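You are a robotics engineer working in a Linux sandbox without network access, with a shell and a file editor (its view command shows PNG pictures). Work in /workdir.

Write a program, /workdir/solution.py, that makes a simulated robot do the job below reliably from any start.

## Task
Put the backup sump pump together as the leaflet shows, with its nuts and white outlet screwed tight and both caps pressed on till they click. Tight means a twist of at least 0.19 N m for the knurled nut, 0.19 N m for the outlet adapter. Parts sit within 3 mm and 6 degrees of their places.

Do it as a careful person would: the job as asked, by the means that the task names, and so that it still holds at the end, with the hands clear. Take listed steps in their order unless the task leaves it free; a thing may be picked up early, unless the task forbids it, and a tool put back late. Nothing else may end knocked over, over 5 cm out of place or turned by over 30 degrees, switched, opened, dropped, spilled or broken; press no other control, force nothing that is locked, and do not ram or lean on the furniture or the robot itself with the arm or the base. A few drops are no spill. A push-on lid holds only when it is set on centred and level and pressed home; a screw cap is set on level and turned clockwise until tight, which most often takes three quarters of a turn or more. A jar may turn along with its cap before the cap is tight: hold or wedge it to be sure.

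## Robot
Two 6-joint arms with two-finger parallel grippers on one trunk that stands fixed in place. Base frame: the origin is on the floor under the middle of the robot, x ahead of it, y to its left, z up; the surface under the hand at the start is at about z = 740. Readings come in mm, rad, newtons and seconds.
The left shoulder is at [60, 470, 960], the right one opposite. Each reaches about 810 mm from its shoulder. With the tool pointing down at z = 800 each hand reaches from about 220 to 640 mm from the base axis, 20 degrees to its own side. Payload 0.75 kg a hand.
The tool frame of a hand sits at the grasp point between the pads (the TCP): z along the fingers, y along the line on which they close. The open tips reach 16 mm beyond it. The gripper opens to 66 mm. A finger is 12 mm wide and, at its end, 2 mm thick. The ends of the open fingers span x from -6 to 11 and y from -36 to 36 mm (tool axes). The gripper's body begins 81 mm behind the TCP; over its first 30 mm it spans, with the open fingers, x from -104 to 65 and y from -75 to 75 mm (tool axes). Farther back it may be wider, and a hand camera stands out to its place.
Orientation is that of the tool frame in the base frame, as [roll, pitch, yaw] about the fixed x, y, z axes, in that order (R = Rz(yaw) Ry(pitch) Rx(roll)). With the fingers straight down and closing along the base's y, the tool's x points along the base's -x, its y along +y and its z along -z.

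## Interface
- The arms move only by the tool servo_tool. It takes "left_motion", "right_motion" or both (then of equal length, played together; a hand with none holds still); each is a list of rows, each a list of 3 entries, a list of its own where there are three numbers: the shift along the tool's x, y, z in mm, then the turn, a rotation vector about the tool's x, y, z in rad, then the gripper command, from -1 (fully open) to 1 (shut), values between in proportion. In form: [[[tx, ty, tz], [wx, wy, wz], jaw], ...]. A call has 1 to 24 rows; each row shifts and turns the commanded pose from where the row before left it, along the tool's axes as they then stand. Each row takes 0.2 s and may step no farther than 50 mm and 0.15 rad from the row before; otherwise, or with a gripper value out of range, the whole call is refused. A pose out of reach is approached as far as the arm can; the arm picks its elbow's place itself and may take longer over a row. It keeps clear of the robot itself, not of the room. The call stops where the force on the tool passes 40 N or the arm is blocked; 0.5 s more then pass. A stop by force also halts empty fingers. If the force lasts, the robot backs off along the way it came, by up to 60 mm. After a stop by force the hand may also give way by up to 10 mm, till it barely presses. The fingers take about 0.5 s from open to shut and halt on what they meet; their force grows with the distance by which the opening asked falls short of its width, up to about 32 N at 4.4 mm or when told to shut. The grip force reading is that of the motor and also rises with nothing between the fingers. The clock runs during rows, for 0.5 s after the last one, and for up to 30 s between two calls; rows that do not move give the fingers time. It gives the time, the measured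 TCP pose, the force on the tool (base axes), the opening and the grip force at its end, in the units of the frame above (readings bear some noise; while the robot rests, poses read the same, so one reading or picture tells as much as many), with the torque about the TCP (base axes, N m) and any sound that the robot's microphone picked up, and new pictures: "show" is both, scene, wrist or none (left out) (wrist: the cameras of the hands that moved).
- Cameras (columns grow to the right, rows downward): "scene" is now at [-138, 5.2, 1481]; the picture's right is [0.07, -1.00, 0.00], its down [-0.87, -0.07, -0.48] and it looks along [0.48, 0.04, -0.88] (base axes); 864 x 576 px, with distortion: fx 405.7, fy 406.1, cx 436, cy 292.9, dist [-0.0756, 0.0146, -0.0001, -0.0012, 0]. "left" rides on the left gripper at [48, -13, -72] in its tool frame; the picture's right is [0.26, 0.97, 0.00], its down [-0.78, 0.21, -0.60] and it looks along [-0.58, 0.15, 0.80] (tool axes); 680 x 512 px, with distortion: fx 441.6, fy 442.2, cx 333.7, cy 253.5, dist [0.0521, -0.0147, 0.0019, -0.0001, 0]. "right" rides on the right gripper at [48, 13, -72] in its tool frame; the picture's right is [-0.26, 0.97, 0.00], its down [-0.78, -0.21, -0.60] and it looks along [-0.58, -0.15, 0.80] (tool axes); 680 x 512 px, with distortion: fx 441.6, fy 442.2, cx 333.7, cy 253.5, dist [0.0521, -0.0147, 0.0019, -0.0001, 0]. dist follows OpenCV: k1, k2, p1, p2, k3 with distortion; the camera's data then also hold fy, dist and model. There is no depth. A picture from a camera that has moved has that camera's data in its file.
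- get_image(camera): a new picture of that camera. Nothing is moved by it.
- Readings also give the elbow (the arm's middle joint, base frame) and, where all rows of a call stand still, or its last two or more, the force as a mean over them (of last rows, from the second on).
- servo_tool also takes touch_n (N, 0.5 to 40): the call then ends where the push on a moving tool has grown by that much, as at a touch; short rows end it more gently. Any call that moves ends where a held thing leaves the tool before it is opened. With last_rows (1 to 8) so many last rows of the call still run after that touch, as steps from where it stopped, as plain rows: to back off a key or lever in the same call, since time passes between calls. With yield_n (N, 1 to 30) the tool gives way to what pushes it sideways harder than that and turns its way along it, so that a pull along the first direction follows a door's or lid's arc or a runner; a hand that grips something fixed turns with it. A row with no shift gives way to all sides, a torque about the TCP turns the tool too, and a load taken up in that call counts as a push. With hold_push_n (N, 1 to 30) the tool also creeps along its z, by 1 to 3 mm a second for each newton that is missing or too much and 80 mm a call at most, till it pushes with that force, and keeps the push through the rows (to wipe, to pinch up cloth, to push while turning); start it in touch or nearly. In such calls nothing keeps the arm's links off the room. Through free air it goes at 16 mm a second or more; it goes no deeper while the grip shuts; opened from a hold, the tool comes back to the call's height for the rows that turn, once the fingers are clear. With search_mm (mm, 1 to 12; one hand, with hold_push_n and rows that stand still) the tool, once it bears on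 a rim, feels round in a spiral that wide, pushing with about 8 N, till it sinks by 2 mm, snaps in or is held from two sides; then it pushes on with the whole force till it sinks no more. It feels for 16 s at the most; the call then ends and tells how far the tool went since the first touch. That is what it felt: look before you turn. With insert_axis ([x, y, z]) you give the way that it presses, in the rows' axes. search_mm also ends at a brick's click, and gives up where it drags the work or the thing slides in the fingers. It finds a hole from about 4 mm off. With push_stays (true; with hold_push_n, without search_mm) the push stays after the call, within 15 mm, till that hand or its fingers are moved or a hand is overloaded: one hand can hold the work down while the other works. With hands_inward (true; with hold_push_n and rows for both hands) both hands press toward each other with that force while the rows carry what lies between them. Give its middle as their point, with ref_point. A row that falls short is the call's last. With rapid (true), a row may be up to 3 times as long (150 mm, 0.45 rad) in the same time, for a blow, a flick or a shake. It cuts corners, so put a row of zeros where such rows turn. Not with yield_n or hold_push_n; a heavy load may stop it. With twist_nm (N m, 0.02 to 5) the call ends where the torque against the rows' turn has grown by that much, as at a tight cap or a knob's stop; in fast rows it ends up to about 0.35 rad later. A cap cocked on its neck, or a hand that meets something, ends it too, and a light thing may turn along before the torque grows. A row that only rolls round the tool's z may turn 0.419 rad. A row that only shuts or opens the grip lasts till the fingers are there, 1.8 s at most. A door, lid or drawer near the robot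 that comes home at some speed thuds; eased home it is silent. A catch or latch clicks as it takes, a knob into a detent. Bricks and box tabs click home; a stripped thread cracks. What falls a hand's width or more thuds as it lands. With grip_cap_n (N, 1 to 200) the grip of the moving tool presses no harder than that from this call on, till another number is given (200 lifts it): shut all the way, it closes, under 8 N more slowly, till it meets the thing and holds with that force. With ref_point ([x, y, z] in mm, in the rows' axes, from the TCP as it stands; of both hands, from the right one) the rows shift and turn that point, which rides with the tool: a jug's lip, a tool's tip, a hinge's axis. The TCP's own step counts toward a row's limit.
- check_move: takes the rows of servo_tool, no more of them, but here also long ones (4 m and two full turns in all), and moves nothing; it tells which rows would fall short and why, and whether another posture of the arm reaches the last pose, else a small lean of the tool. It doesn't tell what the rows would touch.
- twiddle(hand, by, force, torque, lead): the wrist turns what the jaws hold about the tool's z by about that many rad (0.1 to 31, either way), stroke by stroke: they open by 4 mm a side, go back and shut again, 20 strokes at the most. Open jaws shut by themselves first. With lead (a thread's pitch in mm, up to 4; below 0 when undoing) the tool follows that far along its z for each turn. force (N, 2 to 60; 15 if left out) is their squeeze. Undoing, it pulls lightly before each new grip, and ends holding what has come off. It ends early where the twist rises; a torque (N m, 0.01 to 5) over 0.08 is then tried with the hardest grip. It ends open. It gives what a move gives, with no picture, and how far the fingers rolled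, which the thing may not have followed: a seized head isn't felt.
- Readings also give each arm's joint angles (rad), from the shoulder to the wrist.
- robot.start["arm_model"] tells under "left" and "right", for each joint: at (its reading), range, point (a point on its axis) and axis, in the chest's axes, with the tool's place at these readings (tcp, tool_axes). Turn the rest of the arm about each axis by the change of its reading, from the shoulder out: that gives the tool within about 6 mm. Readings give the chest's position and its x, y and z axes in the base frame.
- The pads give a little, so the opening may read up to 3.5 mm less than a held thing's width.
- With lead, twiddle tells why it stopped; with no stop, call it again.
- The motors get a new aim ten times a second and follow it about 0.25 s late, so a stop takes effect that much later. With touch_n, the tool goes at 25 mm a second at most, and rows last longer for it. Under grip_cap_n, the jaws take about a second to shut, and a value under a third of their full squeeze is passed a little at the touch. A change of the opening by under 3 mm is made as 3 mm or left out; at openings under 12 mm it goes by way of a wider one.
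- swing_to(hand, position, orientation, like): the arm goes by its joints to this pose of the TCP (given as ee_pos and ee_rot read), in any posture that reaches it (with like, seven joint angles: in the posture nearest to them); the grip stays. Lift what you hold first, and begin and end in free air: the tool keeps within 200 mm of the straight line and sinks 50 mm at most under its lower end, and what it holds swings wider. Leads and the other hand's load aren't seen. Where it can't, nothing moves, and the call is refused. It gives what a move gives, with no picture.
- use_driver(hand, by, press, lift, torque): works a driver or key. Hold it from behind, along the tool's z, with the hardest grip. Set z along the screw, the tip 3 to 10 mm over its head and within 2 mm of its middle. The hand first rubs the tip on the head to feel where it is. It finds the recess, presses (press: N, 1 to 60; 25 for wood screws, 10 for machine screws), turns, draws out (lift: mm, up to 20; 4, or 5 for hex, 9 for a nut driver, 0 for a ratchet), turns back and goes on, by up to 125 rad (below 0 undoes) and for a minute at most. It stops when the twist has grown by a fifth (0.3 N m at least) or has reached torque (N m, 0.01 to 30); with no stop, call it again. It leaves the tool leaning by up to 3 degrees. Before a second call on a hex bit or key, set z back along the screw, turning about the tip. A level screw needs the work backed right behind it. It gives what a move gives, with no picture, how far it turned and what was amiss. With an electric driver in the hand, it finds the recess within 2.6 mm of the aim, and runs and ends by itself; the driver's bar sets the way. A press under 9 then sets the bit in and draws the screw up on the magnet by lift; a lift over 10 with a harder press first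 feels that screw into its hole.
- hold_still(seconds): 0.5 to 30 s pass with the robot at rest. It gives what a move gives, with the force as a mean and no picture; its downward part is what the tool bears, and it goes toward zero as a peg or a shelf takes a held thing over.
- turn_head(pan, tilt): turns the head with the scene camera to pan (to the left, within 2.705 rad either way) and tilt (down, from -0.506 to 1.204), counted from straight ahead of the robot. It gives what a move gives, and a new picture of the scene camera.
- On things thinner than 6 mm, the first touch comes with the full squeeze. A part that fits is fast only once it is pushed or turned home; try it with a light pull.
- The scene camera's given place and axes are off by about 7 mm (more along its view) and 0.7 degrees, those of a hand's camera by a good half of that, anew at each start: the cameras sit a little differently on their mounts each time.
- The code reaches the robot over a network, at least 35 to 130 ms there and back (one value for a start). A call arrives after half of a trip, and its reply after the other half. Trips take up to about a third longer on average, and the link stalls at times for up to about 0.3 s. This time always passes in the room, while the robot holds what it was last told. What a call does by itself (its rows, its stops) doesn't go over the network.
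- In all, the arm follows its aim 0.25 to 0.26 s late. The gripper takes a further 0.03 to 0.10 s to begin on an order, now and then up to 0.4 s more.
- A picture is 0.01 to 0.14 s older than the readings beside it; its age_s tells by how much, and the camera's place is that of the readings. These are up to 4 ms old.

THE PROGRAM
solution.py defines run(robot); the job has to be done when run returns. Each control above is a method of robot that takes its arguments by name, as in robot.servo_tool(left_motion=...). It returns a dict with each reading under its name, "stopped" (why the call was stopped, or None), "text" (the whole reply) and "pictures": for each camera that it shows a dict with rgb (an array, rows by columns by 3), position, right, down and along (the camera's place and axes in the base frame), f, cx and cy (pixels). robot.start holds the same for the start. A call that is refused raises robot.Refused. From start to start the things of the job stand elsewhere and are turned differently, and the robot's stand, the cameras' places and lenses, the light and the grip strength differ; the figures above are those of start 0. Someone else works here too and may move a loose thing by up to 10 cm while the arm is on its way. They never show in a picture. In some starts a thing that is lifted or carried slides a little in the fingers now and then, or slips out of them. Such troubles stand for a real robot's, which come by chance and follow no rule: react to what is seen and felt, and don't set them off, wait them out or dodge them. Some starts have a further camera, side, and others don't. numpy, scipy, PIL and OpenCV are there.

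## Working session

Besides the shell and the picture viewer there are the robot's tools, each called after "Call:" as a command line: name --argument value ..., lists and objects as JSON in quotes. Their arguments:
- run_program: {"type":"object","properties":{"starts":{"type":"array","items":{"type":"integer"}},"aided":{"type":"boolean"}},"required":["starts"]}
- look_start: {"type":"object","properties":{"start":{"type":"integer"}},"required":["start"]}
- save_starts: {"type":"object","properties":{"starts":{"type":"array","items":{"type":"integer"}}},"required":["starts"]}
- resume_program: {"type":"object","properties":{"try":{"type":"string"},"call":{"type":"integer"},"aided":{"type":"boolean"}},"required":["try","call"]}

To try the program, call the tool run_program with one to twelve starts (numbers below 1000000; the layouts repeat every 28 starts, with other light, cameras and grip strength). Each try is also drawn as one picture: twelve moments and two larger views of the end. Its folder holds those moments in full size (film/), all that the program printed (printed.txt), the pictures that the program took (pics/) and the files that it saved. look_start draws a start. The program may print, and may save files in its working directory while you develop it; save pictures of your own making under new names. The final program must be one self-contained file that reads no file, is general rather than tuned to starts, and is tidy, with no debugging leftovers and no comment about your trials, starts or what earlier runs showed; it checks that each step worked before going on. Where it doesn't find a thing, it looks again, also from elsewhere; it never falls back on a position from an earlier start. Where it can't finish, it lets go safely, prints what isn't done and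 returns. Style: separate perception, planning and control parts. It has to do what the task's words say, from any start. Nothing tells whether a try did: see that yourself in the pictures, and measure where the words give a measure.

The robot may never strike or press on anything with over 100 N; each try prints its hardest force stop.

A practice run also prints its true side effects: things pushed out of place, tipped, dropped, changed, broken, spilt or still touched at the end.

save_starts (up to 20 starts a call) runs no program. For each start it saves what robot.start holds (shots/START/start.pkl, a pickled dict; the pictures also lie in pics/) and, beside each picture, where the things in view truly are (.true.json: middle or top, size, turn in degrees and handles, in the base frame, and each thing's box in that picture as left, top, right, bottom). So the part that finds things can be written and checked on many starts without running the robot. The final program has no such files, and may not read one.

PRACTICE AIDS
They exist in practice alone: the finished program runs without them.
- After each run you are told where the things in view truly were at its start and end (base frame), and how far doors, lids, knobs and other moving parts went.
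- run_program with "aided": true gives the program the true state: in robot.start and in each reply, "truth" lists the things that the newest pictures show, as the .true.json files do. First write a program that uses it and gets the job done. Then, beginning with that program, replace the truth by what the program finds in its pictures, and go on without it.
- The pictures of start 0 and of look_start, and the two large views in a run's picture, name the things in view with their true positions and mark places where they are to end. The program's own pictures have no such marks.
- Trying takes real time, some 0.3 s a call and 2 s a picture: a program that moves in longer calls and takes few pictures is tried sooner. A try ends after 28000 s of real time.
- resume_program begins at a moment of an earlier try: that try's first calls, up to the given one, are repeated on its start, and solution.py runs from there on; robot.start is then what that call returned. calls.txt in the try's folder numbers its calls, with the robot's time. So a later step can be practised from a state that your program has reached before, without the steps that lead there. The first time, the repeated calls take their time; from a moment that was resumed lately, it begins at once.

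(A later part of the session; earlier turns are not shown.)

View /workdir/view/a.png

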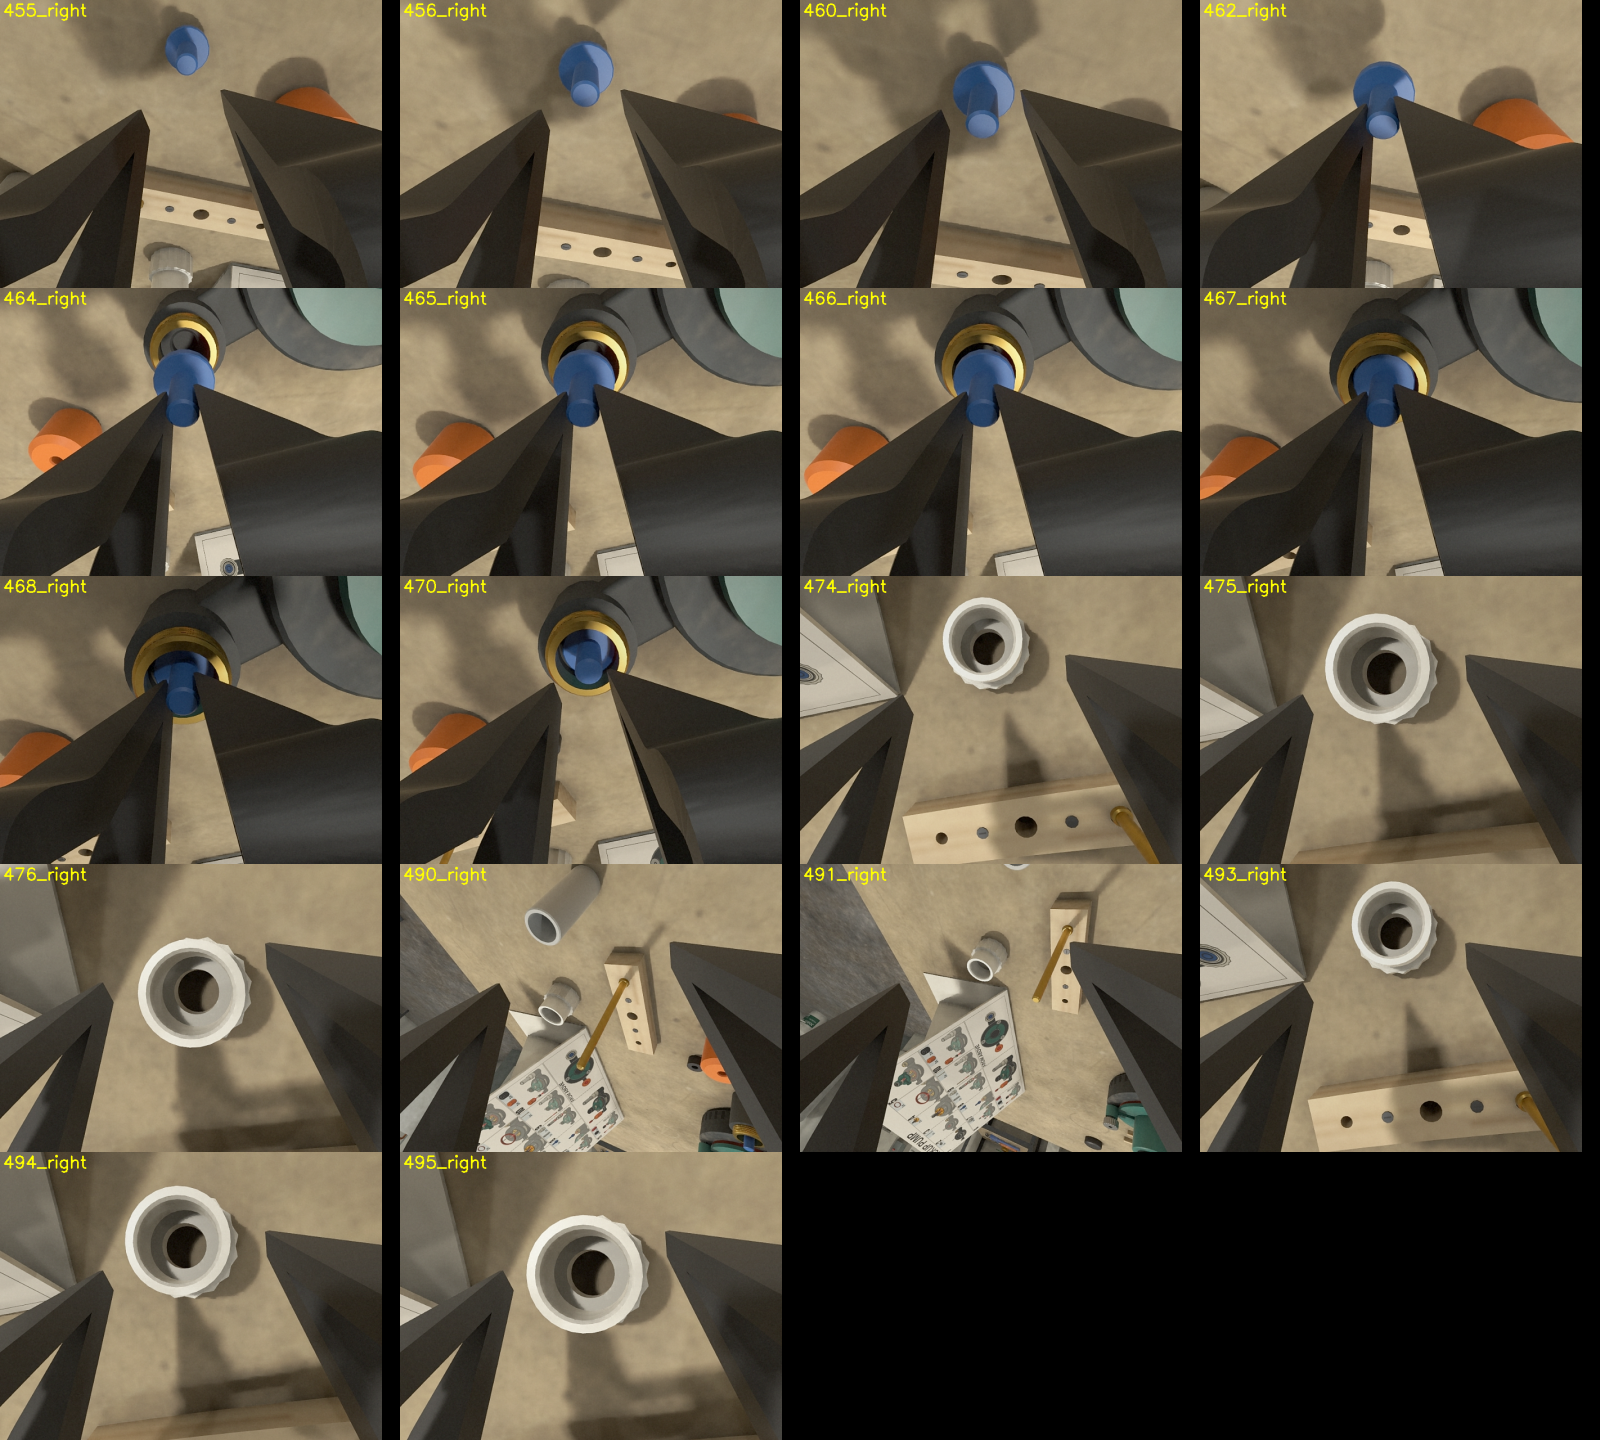

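```bash
cd /workdir/dev; cat src/80_job.py
```

```text
# ======================================================================================
# Control: putting the pump together
# ======================================================================================

SNUG_TWIST, TIGHT_TWIST, SURE_TWIST = 0.15, 0.215, 0.29
FINE_TURN, SHORT_TURN = 0.12, 0.42
FEELING = np.vstack([np.zeros((2, 2)), 2.0 * heading(np.radians([0, 180, 120, 300, 240, 60]))[:, :2]])


class Fitter(Handler):
    """Seats the parts, screws them tight and presses them on."""

    def site(self, seat):
        return self.world[seat.base].pose @ shift(seat.place)

    def offset(self, thing, seat):
        """Where a part's foot is, seen from its seat."""
        return spot(inverse(self.site(seat)), thing.place)

    def fetch(self, thing, seat):
        """Get a part into a hand that can bring it to its seat. Returns that hand."""
        leg = None
        self.empty_hands(but=thing)
        for _ in range(14):
            space, goal, rise = self.space(), self.site(seat) @ lift(seat.release), seat.entry + 25 - seat.release
            if not thing.in_hand:
                leg = plan_route(space, thing, goal, rise)
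                awkward = leg.cost > (60 if thing.fallen else 21)
                hindrance = awkward and find_hindrance(self.world, self.bench, thing, goal, rise, leg.cost)
                if hindrance:
                    self.remove(hindrance, thing)
                elif np.isinf(leg.cost):
                    raise Setback(f'no way is found to bring the {thing.name} to its place', thing.place)
                else:
                    self.pick(leg.hand, thing, leg.hold)
                continue
            hand = thing.carrier.hand
            if leg and leg.to == 'bench':
                self.set_down(hand, thing, leg.site)
            elif (not leg or leg.to == 'goal') and best_spin(space, hand, thing, goal, rise) is not None:
                return hand
            elif thing.name in IN_RACK or leg and leg.to == 'hand':
                self.hand_over(hand, thing, delivery_costs(space, thing, goal, rise))
            else:
                self.set_aside(hand, thing)
            leg = None
        raise Setback(f'the {thing.name} does not get nearer to its place')

    def remove(self, hindrance, thing):
        """Move a part that keeps the fingers from another. One that can't stand by itself is laid down."""
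        reserved = [(SHAPES['motor'], shift((*thing.middle[:2], TABLE)))]
        if hindrance.name in IN_RACK and not hindrance.fallen:
            seat = next(seat for seat in SEATS if seat.name == hindrance.name)
            to_go = delivery_costs(self.space(), hindrance, self.site(seat), seat.entry + 25)
            leg = plan_righting(Space(self.world, self.bench, extra=reserved), hindrance, to_go, lay=True)
        else:
            leg = plan_removal(self.world, self.bench, hindrance, reserved, np.argmin(reach_to(hindrance.place)))
        if np.isinf(leg.cost):
            raise Setback(f'the {hindrance.name} cannot be taken away from the {thing.name}', thing.place)
        self.shift_part(hindrance, leg)

    def empty_hands(self, but=None):
        """Put away what the hands still hold after a setback."""
        for hand in SIDE:
            thing = self.held(hand)
            if thing and thing is not but:
                self.set_aside(hand, thing)

    def set_aside(self, hand, thing):
        """Put a held part down on a near free spot: upright if it stands by itself and the hold allows, or else on its side."""
        space = self.space()
        spots = free_spots(space, thing, lambda points: norm(points - thing.place) + reach_to(points).max(0), 20)
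        upright, lying = [site @ turn(Z, bearing(thing.pose[:3, 0])) for site in spots], lying_sites(space, thing, spots[:8])
        for drop, site in itertools.product(DROPS, lying + upright if thing.name in IN_RACK else upright + lying):
            if best_spin(space, hand, thing, lift(drop) @ site, 40) is not None:
                return self.set_down(hand, thing, site)
        raise Setback(f'there is no room to put the {thing.name} down')

    def holding_at(self, thing, seat, spin, height, aside=(0.0, 0.0)):
        """The tool pose that has a held part this high over its seat."""
        return self.site(seat) @ shift((*aside, height)) @ spin @ inverse(thing.local)

    def lower(self, hand, thing, seat, tool, step, entered=False):
        """Move a held part down against whatever it meets. Returns whether it is then seen to have gone in.

        One that has entered its seat is not drawn out again just because it hardly shows there.
        """
        self.rig.glide(hand, tool, step, free=False, still=1, show=True)
        self.world.let_slide(thing, YIELDING)
        if seat.base in IN_RACK:
            self.world.loosen(self.world[seat.base], spread_of(0, 0, 0.006, 0))
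        self.check_hold(hand, thing, hidden=entered)
        note('  lowered', self.offset(thing, seat), 'tilt', np.degrees(tilt_of(thing.pose)), self.rig.reply[hand + '_ft_force'])
        tell(self, thing.name, seat.base)
        return seat.admits(self.offset(thing, seat))

    def insert(self, hand, thing, seat):
        """Bring a held part down into its seat, trying a little to each side if it meets a rim, and leave it there."""
        spin = best_spin(self.space(), hand, thing, self.site(seat) @ lift(seat.release), seat.entry + 25 - seat.release)
        goal, depth = partial(self.holding_at, thing, seat, spin), max(seat.entry - 9, seat.release - 2)
        self.make_way(hand)
        self.travel(hand, goal(seat.entry + 35), show=True)
        self.check_hold(hand, thing, self.world[seat.base].with_carriers()[-1])
        thing.haunt = (self.world[seat.base], seat.place)
        for aside in FEELING:
            for height in (14, 4):
                self.rig.glide(hand, goal(seat.entry + height, aside), 8, still=1, show=True)
                self.check_hold(hand, thing)
                note('  at', self.offset(thing, seat), 'tilt', np.degrees(tilt_of(thing.pose)), aside)
            self.settle(hand, goal(seat.entry + 3, aside), thing.local[:3, 3], 0.9)
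            if self.lower(hand, thing, seat, goal(depth, aside), 4):
                if depth == seat.release - 2 or self.lower(hand, thing, seat, goal(seat.release - 2), 6, entered=True):
                    return self.leave(hand, thing, seat, spin)
                self.rise(hand, seat.entry + 8 - self.offset(thing, seat)[2], step=8)
        raise Setback(f'the {thing.name} does not go in', thing.place)

    def leave(self, hand, thing, seat, spin):
        """Press a held part that has entered its seat home, unless it is to be screwed, and let it go."""
        base = self.world[seat.base]
        if seat.clicks:
            self.press(hand, 24)
        for force in () if seat.clicks or seat.pitch else (12, 20, 28):
            if self.offset(thing, seat)[2] > seat.release + 1.5:
                self.press(hand, force, show=True)
                self.world.let_slide(thing, SLIDING)
                self.check_hold(hand, thing, hidden=True)
                note('  pressed', force, self.offset(thing, seat))
        height = self.offset(thing, seat)[2]
        height = height if seat.pitch or height > seat.release + 2 else 0
        self.let_go(hand, thing, self.site(seat) @ lift(height) @ spin, spread_of(0.5, 1.2 + 0.4 * seat.release, 0.02, 0.02), base)
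        if seat.pitch and abs(self.offset(thing, seat)[2] - seat.release) < 2:
            self.world.put(thing, self.site(seat) @ lift(seat.release), spread_of(0.3, 0.05, 0.01, 0.02), base)
        note('  rests', self.offset(thing, seat), 'tilt', np.degrees(tilt_of(thing.pose)))
        tell(self, thing.name, seat.base)

    def press(self, hand, most, show=False):
        """Push down harder and harder, till something clicks or the force is the most that is given."""
        rig, arm, drive = self.rig, self.arms[hand], self.rig.drives[hand]
        clicks, bias = rig.clicks, drive.bias_for(arm.joints, -UP)
        aim = arm.joints - drive.lag(arm.joints, np.clip(bias * drive.STIFFNESS * 10, -1, 1))
        for force in np.linspace(0, most, 1 + most // 4)[1:]:
            done = rig.play(hand, [aim + bias * push for push in (force - 2, force)], still=1)
            note('  press', force, 'F', rig.reply[hand + '_ft_force'], 'tip', spot(arm.tool(), PAD_TIP), 'w', arm.width, 'clicks', rig.clicks - clicks)
            if not done or rig.clicks > clicks:
                break
        rig.ease(hand, show=show)

    def press_again(self, thing, seat):
        """Take a new hold on a part that sits too high on its seat, and press it down without lifting it."""
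        leg = plan_leg(self.space(), thing, delivery_costs(self.space(thing), thing, self.site(seat), 40))
        if np.isinf(leg.cost):
            raise Setback(f'the fingers have no room to press on the {thing.name}')
        spin = turn(Z, bearing((inverse(self.site(seat)) @ thing.pose)[:3, 0]))
        self.make_way(leg.hand)
        self.take(leg.hand, thing, leg.hold)
        self.lower(leg.hand, thing, seat, self.holding_at(thing, seat, spin, -2), 4, entered=True)
        self.leave(leg.hand, thing, seat, spin)

    def push_home(self, thing):
        """Press a part that sits on its seat down with the shut fingertips."""
        hand, hold = plan_push(self.space(thing), thing)
        if hand is None:
            raise Setback(f'the fingers have no room to press on the {thing.name}')
        self.make_way(hand)
        self.rig.drives[hand].opening = 30
        self.travel(hand, lift(35) @ thing.pose @ hold, show=True)
        self.expect(hand, thing)
        self.rig.glide(hand, lift(10) @ thing.pose @ hold, 8, still=1, show=True)
        self.expect(hand, thing)
        self.rig.play(hand, opening=0)
        self.settle(hand, lift(6) @ thing.pose @ hold, PAD_TIP, 1.0)
        self.rig.glide(hand, lift(-1) @ thing.pose @ hold, 3, free=False)
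        self.press(hand, 48)
        self.rise(hand, 10)
        self.world.loosen(thing, spread_of(0.2, 3.0, 0.01, 0.01))
        self.rise(hand, 20, opening=30, still=1, show=True)
        self.expect(hand, thing)

    def look_closely(self, thing):
        """Take the pose of a part on or near its seat anew, from a good place. False if it does not show from there."""
        hand, tool = self.vantage(thing)
        if hand is None:
            return False
        self.go_to_view(hand, tool)
        self.world.loosen(thing, spread_of(3.0, 2.0, 0.04, 0))
        return not self.look(hand, thing)

    def lies_flat(self, ring, seat):
        """Whether the ring lies round the lip of its seat. The hand that put it there saw only a short arc of it."""
        if not self.look_closely(ring):
            raise Setback('the ring is not seen where it should be', ring.place)
        offset = self.offset(ring, seat)
        note('  RING', offset, 'tilt', np.degrees(tilt_of(ring.pose)), 'high', offset[2] + ring.shape.radius * tilt_of(ring.pose))
        tell(self, 'ring')
        return norm(offset[:2]) < 2.5 and offset[2] + ring.shape.radius * tilt_of(ring.pose) < 1.5

    def bed(self, ring, seat):
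        """If one side of the ring rests on the lip, let it drop by pinching the other side against the lip."""
        for _ in range(4):
            if self.lies_flat(ring, seat):
                return
            offset = self.offset(ring, seat)
            hand, hold = plan_centring(self.space(ring), self.site(seat), offset)
            if hand is None or norm(offset[:2]) > seat.slack:
                break
            self.make_way(hand)
            self.reach_for(hand, ring, inverse(ring.pose) @ self.site(seat) @ hold, norm(offset[:2]))
            self.rig.play(hand, opening=0)
            note('  centring', hand, self.arms[hand].width, np.degrees(bearing(spot(hold, PAD_TIP))), np.degrees(bearing(offset)), np.degrees(np.pi - tilt_of(hold)))
            self.rig.play(hand, opening=GRIPS['ring'].opening)
            self.world.put(ring, self.site(seat), spread_of(2.0, 1.0, 0.02, 0.02), self.housing)
            self.rise(hand, 30)
        raise Setback('the ring does not lie flat', ring.place)

    def run_down(self, thing, seat):
        """Turn a part down its thread stroke by stroke, in short turns near the end, till it resists."""
        turner = Turner(self, thing, seat)
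        for count in range(60):
            near = turner.height() < 0.35 + 0.45 * seat.pitch
            twist = turner.stroke(turner.sweep, SHORT_TURN if near else turner.sweep, SNUG_TWIST)
            turner.go_back(look=twist > SNUG_TWIST or count % 4 == 3)
            if near and twist > SNUG_TWIST:
                return self.rise(turner.hand, 35)
        raise Setback(f'the {thing.name} does not screw down', thing.place)

    def tighten(self, thing, seat):
        """Turn a part that has been run down, in fine steps, till it withstands the twist that makes it tight."""
        turner = Turner(self, thing, seat)
        for wanted in np.maximum(SURE_TWIST - 0.015 * np.arange(10), TIGHT_TWIST):
            twist = turner.stroke(min(turner.sweep, 6 * FINE_TURN), FINE_TURN, wanted)
            turner.go_back(look=True)
            if twist > wanted:
                print(f'The {thing.name} withstands {twist:.2f} N m.')
                self.world.pin(thing, self.offset(thing, seat)[2])
                return self.rise(turner.hand, 35)
        raise Setback(f'the {thing.name} does not get tight')


class Turner:
    """A hand that has been brought round a screw part, to turn it in strokes."""

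    def __init__(self, fitter, thing, seat):
        self.fitter, self.rig, self.thing, self.seat, self.grip = fitter, fitter.rig, thing, seat, GRIPS[thing.name]
        _, self.hand, holds = plan_stroke(fitter.space(thing), thing.name, fitter.site(seat) @ lift(2))
        if self.hand is None:
            raise Setback(f'the fingers have no room to turn the {thing.name}')
        note('  strokes', self.hand, len(holds), np.degrees(np.pi - tilt_of(holds[0])))
        self.arm, self.hold, self.sweep = fitter.arms[self.hand], holds[0], STROKE_STEP * (len(holds) - 1)
        self.top_speed = 0.42 if tilt_of(self.hold) > 3.1 else 0.2
        fitter.make_way(self.hand)
        self.rig.drives[self.hand].opening = self.grip.width + 8
        fitter.travel(self.hand, lift(30) @ self.tool(0.0), show=True)
        fitter.expect(self.hand, thing)
        self.rig.glide(self.hand, self.tool(0.0), 6, still=1, show=True)
        fitter.expect(self.hand, thing)
        fitter.settle(self.hand, self.tool(0.0), PAD_TIP, 1.0)

    def height(self):
        return np.clip(self.fitter.offset(self.thing, self.seat)[2], 0, self.seat.entry)

    def tool(self, angles):
        return self.fitter.site(self.seat) @ lift(self.height()) @ turn(Z, -angles) @ self.hold

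    def angle(self):
        """How far along the stroke the hand is."""
        from_middle = self.hold @ inverse(self.tool(self.sweep / 2)) @ self.arm.tool() @ inverse(self.hold)
        return self.sweep / 2 - bearing(from_middle[:3, 0])

    def turn_to(self, end, step, **options):
        start, step = self.angle(), min(step, self.top_speed)
        path = self.arm.readings_for(self.tool(np.linspace(start, end, int(np.ceil(abs(end - start) / step)) + 1)))[0]
        return self.rig.follow(self.hand, path, rapid=step > 0.145, **options)

    def twist(self):
        """The twist in N m with which the part resists."""
        return self.rig.reply[self.hand + '_moment'] @ link_frames(self.arm.joints)[6][:3, :3] @ self.hold[2, :3]

    def stroke(self, length, piece, limit):
        """Shut the fingers and turn them clockwise piece by piece, till the twist passes a limit. Returns the last twist."""
        thing, start = self.thing, self.height()
        for count, end in enumerate(np.linspace(0, length, int(np.ceil(length / piece)) + 1)[1:]):
            done = self.turn_to(end, 0.14 if piece <= SHORT_TURN else self.top_speed, free=False, opening=None if count else 0)
            note('  stroke', 'h', start, 'angle', np.degrees(self.angle()), 'w', self.arm.width, 'twist', self.twist(), 'lag %.2f' % (10.4 * (self.rig.drives[self.hand].aim - self.arm.joints)[5]), 'F', self.rig.reply[self.hand + '_ft_force'], 'off', spot(inverse(self.fitter.site(self.seat)) @ self.arm.tool(), (1.5, 0, 16 - self.grip.depth)))
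            if not done or not self.grip.fits(self.arm.width):
                thing.local = lift(min(0, 0.5 - start)) @ thing.local
                raise Setback(f'the fingers lost the {thing.name} while turning it')
            if self.twist() > limit:
                break
        drop = np.clip(self.seat.pitch * self.angle() / (2 * np.pi), 0, start)
        thing.local = lift(-drop) @ thing.local
        self.fitter.world.loosen(thing, spread_of(0.02, 0.02, 0.002, 0))
        return self.twist()

    def go_back(self, look):
        self.turn_to(0.0, self.top_speed, opening=self.grip.width + 8, show=look)
        if look:
            self.fitter.expect(self.hand, self.thing)
            tell(self.fitter, self.thing.name, 'motor')


class Job(Fitter):
    """Goes through the leaflet step by step, and picks up again after a setback."""

    def __init__(self, robot):
        super().__init__(robot)
        self.parts, self.clicks_before = {}, {}

    def part_for(self, index):
        """The part for a seat: of like parts, the one that is easiest to bring there."""
        if index not in self.parts:
            seat, space = SEATS[index], self.space()
            spare = [thing for thing in self.world.things if thing.name == seat.name and thing not in self.parts.values()]
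            goal, rise = self.site(seat) @ lift(seat.release), seat.entry + 25 - seat.release
            if len(spare) > 1:
                spare.sort(key=lambda thing: plan_route(space, thing, goal, rise).cost)
            self.parts[index] = spare[0]
        return self.parts[index]

    def is_on(self, thing, seat):
        """Whether a part has gone into or onto its seat, if not all the way."""
        offset = self.offset(thing, seat)
        deep = offset[2] < (seat.release + 3 if seat.pitch else max(seat.entry - 3, seat.release + 3))
        return thing.carrier is self.world[seat.base] and norm(offset[:2]) < seat.slack and deep

    def is_home(self, thing, seat):
        return self.is_on(thing, seat) and (seat.pitch > 0 or self.offset(thing, seat)[2] < 2.5)

    def fit(self, index):
        seat, thing = SEATS[index], self.part_for(index)
        note('=====', seat.name)
        clicks = self.clicks_before.setdefault(index, self.rig.clicks)
        if thing.carrier is self.world[seat.base] and not self.look_closely(thing) and thing.misses:
            raise Setback(f'the {thing.name} is not seen on its seat', thing.place)
        if not self.is_on(thing, seat):
            self.insert(self.fetch(thing, seat), thing, seat)
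        if not self.is_on(thing, seat):
            raise Setback(f'the {thing.name} is not on its seat', thing.place)
        if seat.name == 'ring':
            self.bed(thing, seat)
        elif seat.clicks and (self.rig.clicks == clicks or not self.is_home(thing, seat)):
            self.push_home(thing)
        elif not self.is_home(thing, seat):
            self.press_again(thing, seat)
        if not self.is_home(thing, seat):
            raise Setback(f'the {thing.name} is not home', thing.place)
        if seat.pitch:
            self.run_down(thing, seat)
        else:
            self.world.pin(thing, self.offset(thing, seat)[2])
        thing.fixed = True

    def fasten(self, index):
        note('===== tighten', SEATS[index].name, index)
        self.tighten(self.parts[index], SEATS[index])

    def back_off(self):
        """Find out what the hands hold, and get them clear."""
        for hand, arm in self.arms.items():
            thing, drive = self.held(hand), self.rig.drives[hand]
            if thing and not GRIPS[thing.name].fits(arm.width):
                self.world.lose(thing)
            if not self.held(hand):
                drive.bear(0.0)
                if drive.opening == 0:
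                    self.rig.play(hand, opening=arm.width + 10)
            if arm.tool()[2, 3] < TABLE + 220:
                self.rise(hand, 60)

    def review(self, place=None):
        """Look anew at a place, or else at that of a loose part that has not shown lately, and find what is missing."""
        doubtful = [thing.place for thing in self.world.known() if thing.loose and thing.misses >= 2]
        for place in doubtful[:1] if place is None else [place]:
            self.bench.searched[:] = 0
            self.search(np.r_[place[:2], TABLE], least=2)
        self.search()

    def persist(self, step, *arguments):
        """Do a step, starting it anew after each setback."""
        setback = None
        for attempt in range(7):
            try:
                if setback:
                    self.back_off()
                if attempt in (3, 5):
                    self.empty_hands()
                if step != self.survey:
                    self.review(setback and setback.place)
                return step(*arguments)
            except Setback as newest:
                note('SETBACK', newest)
                print(f'Setback: {newest}.')
                setback = newest
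        raise DeadEnd(str(setback))

    def make_room(self):
        self.empty_hands()
        self.draw_near()

    def steps(self):
        """The steps of the job. Like screw parts are all run down first, and then tightened in two rounds."""
        steps = [(self.make_room,)]
        for _, group in itertools.groupby(range(len(SEATS)), lambda index: SEATS[index].name):
            group = list(group)
            steps += [(self.fit, index) for index in group]
            if SEATS[group[0]].pitch:
                steps += [(self.fasten, index) for index in group[::-1] * min(len(group), 2)]
        return steps

    def withdraw(self):
        """Put down what is held and take the hands out of the way."""
        for step in (self.back_off, self.empty_hands, *(partial(self.park, hand) for hand in SIDE)):
            try:
                step()
            except Setback as setback:
                print(f'While withdrawing: {setback}.')

    def assemble(self):
        steps = [(self.survey,)] + self.steps()
        try:
            while steps:
                self.persist(*steps[0])
                steps.pop(0)
            print(f'The pump is together; {self.rig.clicks} clicks were heard.')
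        except Exception as reason:
            left = dict.fromkeys(f'{step.__name__} the {SEATS[index[0]].name}' for step, *index in steps if index)
            print(f'Stopped: {reason}. Not done: {", ".join(left)}.')
        self.withdraw()


def run(robot):
    Job(robot).assemble()
```

```bash
cd /workdir/dev; cat src/45_bench.py; sed -n 292,345p src/50_plan.py
```

```text
# ======================================================================================
# Perception: finding things and the free bench top
# ======================================================================================

# The material by which a part is found, and two circles (radius, height) between which it shows.
BADGES = {
    'housing': ('dark', (68, 8), (68, 44)), 'impeller': ('yellow', (33, 3), (20, 7)), 'ring': ('red', (49, 2), (49, 5)),
    'motor': ('green', (50, 5), (24, 55)), 'nut': ('steel', (10, 17), (6, 17)), 'poppet': ('blue', (9, 10), (3, 34)),
    'adapter': ('white', (22, 6), (19, 44)), 'riser': ('grey', (13, 8), (13, 72)), 'rod': ('brass', (1, 25), (1, 128)),
    'bumper': ('dark', (8, 3), (8, 13)), 'float': ('orange', (19, 8), (19, 44)), 'cap': ('dark', (20, 4), (19, 18)),
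    'stop': ('red', (7, 3), (7, 17)), 'lying nut': ('steel', (6, 6), (6, 15)), 'lying shaft': ('steel', (1, 6), (1, 70)),
    'upturned nut': ('steel', (10, 4), (6, 0)),
}


def circle(radius, height, count=8):
    return radius * heading(np.arange(count) * 2 * np.pi / count) + (0, 0, height)


def unexplained(world, hand, picture):
    """Map of the pixels that show neither the fingers nor a known thing."""
    taken = np.zeros(picture.free.shape, np.uint8)
    for shape, pose in world.scene(hand):
        picture.mark(taken, carry(pose, shape.hull), 2)
    return picture.free & (taken == 0)


def likely_poses(world, hand, picture, thing, rest, level, possible):
    """For a few of the possible places on a level, the poses of a part resting there that have its colour with bench top round it."""
    material, low, high = BADGES.get('lying ' * lies(rest) + 'upturned ' * upturned(rest) + thing.name) or BADGES[thing.name]
    outer, hollow, camera = thing.shape.solids[0, 3], thing.name == 'ring', world.arms[hand].camera()
    body, around = carry(rest, np.vstack([circle(*ring) for ring in np.linspace(low, high, 3)])), circle(1.15 * outer + 7, 0, 12)
    yaws = np.zeros(1)
    if lies(rest):
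        around[:, X] *= (0.6 * thing.shape.height + 7) / (1.15 * outer + 7)
        yaws = np.linspace(0, 2 * np.pi, 2 * int(max(12, thing.shape.height / 3)), endpoint=False)
    colour = picture.likeness(MATERIALS.index(material)) * unexplained(world, hand, picture)
    pixels = picture.grid(3 if outer < 15 else 5).reshape(-1, 2)
    pixels = pixels[picture.at(cv2.blur(colour, (161, 161) if hollow else (13, 13)), pixels) > (0.02 if hollow else 0.2)]
    middles = world.on_plane(hand, picture.rays(pixels), level + body[:, Z].mean())
    middles = middles[possible(middles) & (norm(middles - camera[:3, 3]) < 750)]
    sites = shift(middles)[:, None] @ turn(Z, yaws) @ shift(-body.mean(0))

    def mean(layer, points):
        return np.array([picture.at(layer, picture.project(carry(inverse(camera) @ column, points))).mean(1)
                         for column in sites.swapaxes(0, 1)]).T

    score = mean(colour, body) * (1 - mean(colour, around)) * np.minimum(1, mean(picture.likeness(0), around) / 0.35)
    groups = []
    while len(groups) < 3 and score.size and score.max() > (0.25 if thing.upset else 0.4):
        near = norm(middles - middles[score.max(1).argmax()]) < outer + 15 + lies(rest) * thing.shape.height / 2
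        best = score * near[:, None]
        good = np.flatnonzero(best.max(0) > 0.5 * best.max())
        groups.append(sites[best.argmax(0)[good], good] @ rest)
        score[near] = 0
    return groups


def likely_yaws(picture, shape, pose):
    """Turns about its axis that bring a shape's side bodies onto their colours, best first."""
    sides = [face for face in shape.faces if norm(face[:2]) > 30 and face[2] == face[4] and face[5] > face[3]]
    points = np.vstack([circle(0.7 * r, (z0 + z1) / 2) + (x, y, 0) for x, y, r, z0, _, z1, _ in sides])
    weights = np.repeat([face[2] for face in sides], 8)
    yaws = np.radians(np.arange(0, 360, 2.0))
    score = picture.at(picture.likeness(shape.materials[0]), picture.project(carry(pose @ turn(Z, yaws), points))) @ weights
    score = ndimage.gaussian_filter1d(score, 1.5, mode='wrap')
    peaks = np.flatnonzero(score == ndimage.maximum_filter1d(score, 41, mode='wrap'))
    return yaws[peaks[np.argsort(-score[peaks])][:2]]


def turn_motor_by_pins(world, hand, picture, motor):
    """Of the three turns that fit the motor's lugs, adopt the one that has its pins where the picture shows them."""
    poses = inverse(world.arms[hand].camera()) @ motor.pose @ turn(Z, np.radians([0, 120, 240]))
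    pixels = picture.project(carry(poses, np.vstack([circle(1.5, 72) + (x, y, 0) for x, y in PINS])))
    brass = 1 - picture.at(picture.likeness(MATERIALS.index('dark')), pixels).mean(1)
    if picture.at(picture.free, pixels).all() and brass.max() > max(0.6, brass[0] + 0.2):
        world.spin(motor, turn(Z, np.radians(120 * brass.argmax())))


def adopt(world, hand, picture, thing, poses, covariance, reach):
    """Try a thing at each of these poses and keep the one that the picture bears out best, if any."""
    trials = []
    for pose in poses:
        for _ in range(3):
            world.put(thing, pose, covariance(pose))
            fit, cover = world.measure(hand, picture, thing, reach) or (None, None)
            if not fit or cover.score < 0.5 or cover.on_bench < 0.3 or fit.quality < 0.35:
                break
            note('      ?', thing.name, pose[:3, 3], 't%d y%d' % (np.degrees(tilt_of(pose)), np.degrees(bearing(pose[:3, 2]))), 'q%.2f c%.2f s%.0f n%d sh%.2f b%.2f' % (fit.quality, cover.score, fit.surprise, fit.count, cover.share, cover.on_bench))
            if fit.quality > (0.62 if thing.upset else 0.7) and fit.surprise < 25 and cover.share > (0.55 if fit.count > 150 else 0.8):
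                trials.append((fit.quality + cover.score - 0.03 * thing.fallen, pose, fit))
                break
            found = thing.at_rest(world.arms[hand].camera() @ fit.pose)
            pose = lift(pose[2, 3] - found[2, 3]) @ found
    if not trials:
        world.lose(thing)
        return False
    _, pose, fit = max(trials, key=lambda trial: trial[0])
    world.put(thing, pose, covariance(pose))
    world.absorb(hand, thing, fit)
    return True


def find_on_bench(world, bench, hand, picture, thing, near=None):
    """Look for a part that stands on the bench or, if it is upset, lies there. The ring may lie on its rest or half off it."""
    level, up, tilt = {'ring': (TABLE + 9, 5.0, 0.15), 'rod': (TABLE + 4, 1.0, 0.015)}.get(thing.name, (TABLE, 0.3, 0.003))
    camera = world.arms[hand].camera()

    def possible(places):
        far_from_decoys = (norm(places[:, None, :2] - np.reshape(thing.decoys, (-1, 3))[:, :2]) > 25).all(1)
        close = near is None or norm(places - near) < 25 + thing.shape.height / 2
        return far_from_decoys & close & (not thing.upset or bench.at(bench.margin, places) > 6)

    groups = likely_poses(world, hand, picture, thing, np.eye(4), level, possible) if thing.name in BADGES else []
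    if not thing.shape.round:
        groups = [pose @ turn(Z, likely_yaws(picture, thing.shape, inverse(camera) @ pose)) for pose, in groups]
    if thing.upset:
        groups += [poses for rest in thing.rests[1:] for poses in likely_poses(world, hand, picture, thing, rest, TABLE, possible)]
        groups = [[pose for poses in groups for pose in poses]]

    def covariance(pose):
        return spread_of(80, 0.4, 0.01, 0.3) if lies(pose) else spread_of(80, up, tilt, 0.01 if thing.shape.round else 0.3)

    return any(adopt(world, hand, picture, thing, poses, covariance,
                     4 + 0.1 * thing.shape.radius * picture.lens[0, 0] / norm(poses[0][:3, 3] - camera[:3, 3]))
               for poses in groups if len(poses))


def find_rack(world, hand, picture):
    """Look round the rod for the rack that it stands in. The shaft, which is hard to see, stands at the other end."""
    rack, shaft, foot = world['rack'], world['shaft'], np.r_[world['rod'].place[:2], TABLE]
    poses = shift(foot) @ turn(Z, np.radians(np.arange(0, 360, 2.0))) @ shift((-IN_RACK['rod'][0], 0, 0))
    top = np.array([(x, y, 22) for x in range(-40, 81, 10) for y in (-15, 15)], float)
    brightness = [picture.at(picture.tone[..., 0], picture.project(carry(inverse(world.arms[hand].camera()) @ poses, points)))
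                  for points in (top, top * (1, 1.7, 1))]
    score = (np.clip(brightness[0] - brightness[1], 0, 0.3).mean(1)
             + 0.2 * np.exp(-((brightness[0] - picture.bench[0] - 0.3) / 0.15) ** 2).mean(1))
    if adopt(world, hand, picture, rack, poses[[score.argmax()]], lambda pose: spread_of(10, 0.3, 0.003, 0.1), 6) and not shaft.known:
        world.put(shaft, rack.pose @ shift(IN_RACK['shaft']), spread_of(0.6, 0.6, 0.015, 0.01), rack)
        shaft.haunt = (rack, IN_RACK['shaft'])


def find_in_haunt(world, hand, picture, thing):
    """Look for a part in the seat that it was last taken from or brought to."""
    carrier, place = thing.haunt
    for height in (0, 8, 16) if carrier.known else ():
        world.put(thing, carrier.pose @ shift(place) @ lift(height), spread_of(0.8, 4.0, 0.03, 0.02), carrier)
        if world.track(hand, picture, thing, 0.72, 1.0):
            return True
    world.lose(thing)
    return False


def find_missing(world, bench, hand, picture, least=0.0):
    """Look for the things of at least this radius that have no known place, large ones first. Returns those found."""
    missing, failed = [thing for thing in world.things if thing.local is None and thing.shape.radius > least], {'rack'}
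    for thing in sorted(missing, key=lambda thing: -thing.shape.radius):
        if thing.haunt and find_in_haunt(world, hand, picture, thing):
            continue
        if thing.name not in failed and not find_on_bench(world, bench, hand, picture, thing):
            failed.add(thing.name)
    if world['rod'].known and not world['rack'].known:
        find_rack(world, hand, picture)
    return [thing for thing in missing if thing.known]


def well_shown(picture, placed):
    """Whether a small part at each of these points of the camera's frame would show whole and large enough."""
    if 'inner' not in picture.maps:
        picture.maps['inner'] = cv2.erode(picture.free.astype(np.uint8), np.ones((41, 41))) > 0
    return (placed[..., 2] > 100) & (norm(placed) < 520) & picture.at(picture.maps['inner'], picture.project(placed))


class Bench:
    """A map of the bench top from above. Whatever lies behind or beside the top that was seen is taken as a wall."""
    CELL, LOW, HIGH = 6.0, np.array([150.0, -780.0]), np.array([930.0, 840.0])

    def __init__(self):
        cells = np.stack(np.meshgrid(*map(np.arange, self.LOW, self.HIGH, [self.CELL] * 2), indexing='ij'), -1)
        self.points = np.concatenate([cells, np.full(cells.shape[:2] + (1,), TABLE)], -1)
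        self.views, self.votes, self.searched, self.margin, self.bare = np.zeros((5, *cells.shape[:2]))
        self.rest = None
        self.room = np.full(cells.shape[:2], 1e3)

    def add(self, world, hand, picture):
        placed = carry(inverse(world.arms[hand].camera()), self.points)
        pixels = picture.project(placed)
        shown = (placed[..., 2] > 50) & (norm(placed) < 800) & picture.at(unexplained(world, hand, picture), pixels)
        tone = picture.at(picture.tone, pixels) - picture.bench
        self.views += shown
        self.votes += shown & (norm(tone[..., 1:]) < 0.06) & (np.abs(tone[..., 0] + 0.15) < 0.65)
        self.searched += well_shown(picture, placed)

    def update(self, world):
        top = ndimage.binary_opening(self.votes > 0.4 * self.views)
        if self.rest is None and world['ring'].known:
            self.rest = world['ring'].place
        self.bare = ndimage.distance_transform_edt(ndimage.binary_closing(top)) * self.CELL
        if self.rest is not None:
            self.bare = np.minimum(self.bare, norm(self.points - self.rest) - 85)
        for thing in world.known():
            top |= norm(self.points - thing.place) < thing.shape.radius + 35
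        top = ndimage.binary_closing(top, iterations=4)
        regions = ndimage.label(top)[0]
        top = ndimage.binary_fill_holes(regions == np.bincount(regions[top], minlength=1).argmax())
        open_ahead = np.maximum.accumulate(top[::-1])[::-1] & (np.maximum.accumulate(top, 0) <= top)
        walls = ndimage.binary_opening(~top & ~open_ahead, iterations=2)
        self.top, self.tall = top, walls  # dev
        self.margin = ndimage.distance_transform_edt(top) * self.CELL
        self.room = (ndimage.distance_transform_edt(~walls) - ndimage.distance_transform_edt(walls)) * self.CELL

    def at(self, layer, points):
        index = np.clip(np.rint((points[..., :2] - self.LOW) / self.CELL), 0, np.array(layer.shape) - 1).astype(int)
        return layer[index[..., 0], index[..., 1]]

    def interest(self, near=None):
        """How much each cell is worth a look: on or just past the known top, seldom seen, and near a lost thing's place."""
        beyond = ndimage.distance_transform_edt((self.margin == 0)) * self.CELL
        worth = np.where(self.margin > 0, 1, (self.views == 0) * (beyond < 120)) * 0.3 ** self.searched
        return worth if near is None else worth * (0.02 + np.exp(-(norm(self.points - near) / 130) ** 4))
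    """For each hand and each of a part's usual holds, the cost of bringing the part down to a goal."""
    grip = GRIPS[thing.name]
    holds = grip.holds()
    costs = np.array([space.cost(hand, goal @ holds, grip.width + 8, rise, grip.mass) + blindness(hand, thing.name, holds[:, :1])
                      for hand in SIDE])
    return np.broadcast_to(costs.min(-1, keepdims=True), costs.shape) if thing.shape.round else costs


def first_leg(holds, taking, to_go, sites, tables, last='goal', ends=()):
    """The first carry of the cheapest route, given for each hand and hold the costs of taking a part and of its last carry.

    On the way it may be set down at sites, which have such a table of costs each. The route may also stop at the
    first sites, the ends.
    """
    target = np.full(to_go.shape, -1)
    for _ in range(4 * bool(sites)):
        remaining = (tables + to_go).min((1, 2, 3), keepdims=True)
        remaining[:len(ends)] = 0
        onward = tables + remaining + RESTAGING
        target, to_go = np.where(onward.min(0) < to_go, onward.argmin(0), target), np.minimum(onward.min(0), to_go)
    best = cheapest(taking + to_go)
    index = np.broadcast_to(target, taking.shape)[best]
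    return Leg((taking + to_go)[best], list(SIDE)[best[0]], holds[best[1:]], *([last] if index < 0 else ['bench', sites[index]]))


def plan_leg(space, thing, to_go, spots=()):
    """The first carry of the cheapest route to a goal, by way of free spots on the bench if that is cheaper."""
    grip = GRIPS[thing.name]
    holds = grip.holds()

    def costs(site):
        return np.array([space.taking_cost(hand, site @ holds, grip) for hand in SIDE])

    taking = costs(thing.pose)
    if not len(spots) or (taking + to_go).min() <= to_go.min() + RESTAGING:
        return first_leg(holds, taking, to_go, [], None)
    tables = np.array([costs(site) for site in spots])
    if thing.shape.round:
        return first_leg(holds, taking, to_go, spots, tables.min(-1, keepdims=True))
    tables = np.array([np.roll(table, -k, -1) for table in tables for k in range(0, len(SPINS), 3)])
    return first_leg(holds, taking, to_go, [site @ spin for site in spots for spin in SPINS[::3]], tables)


def plan_meeting(space, thing, giver, given, to_go):
    """How the other hand takes a part out of the giver's hold: the cost, the part's pose in the air and the new hold."""
    grip, taker = GRIPS[thing.name], OTHER[giver]
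    cost = to_go[list(SIDE).index(taker)]
    cost = (cost if thing.name in IN_RACK else np.minimum(cost, 2 * RESTAGING + 4 * np.abs(LEANS)[:, None])).ravel()
    holds, cost = grip.holds().reshape(-1, 4, 4)[np.isfinite(cost)], cost[np.isfinite(cost)]
    giving, taking = hand_spheres(giver, grip.width + 12), hand_spheres(taker, grip.opening)
    gaps = np.full(len(holds), np.inf)
    for giver_back, taker_back in ((0, 0), (0, 25), (0, 55), (25, 0), (55, 0)):
        centres = carry(holds @ lift(-taker_back), taking[:, :3]).reshape(-1, 3)
        distances = cdist(centres, carry(given @ lift(-giver_back), giving[:, :3])) - padded(giving)
```

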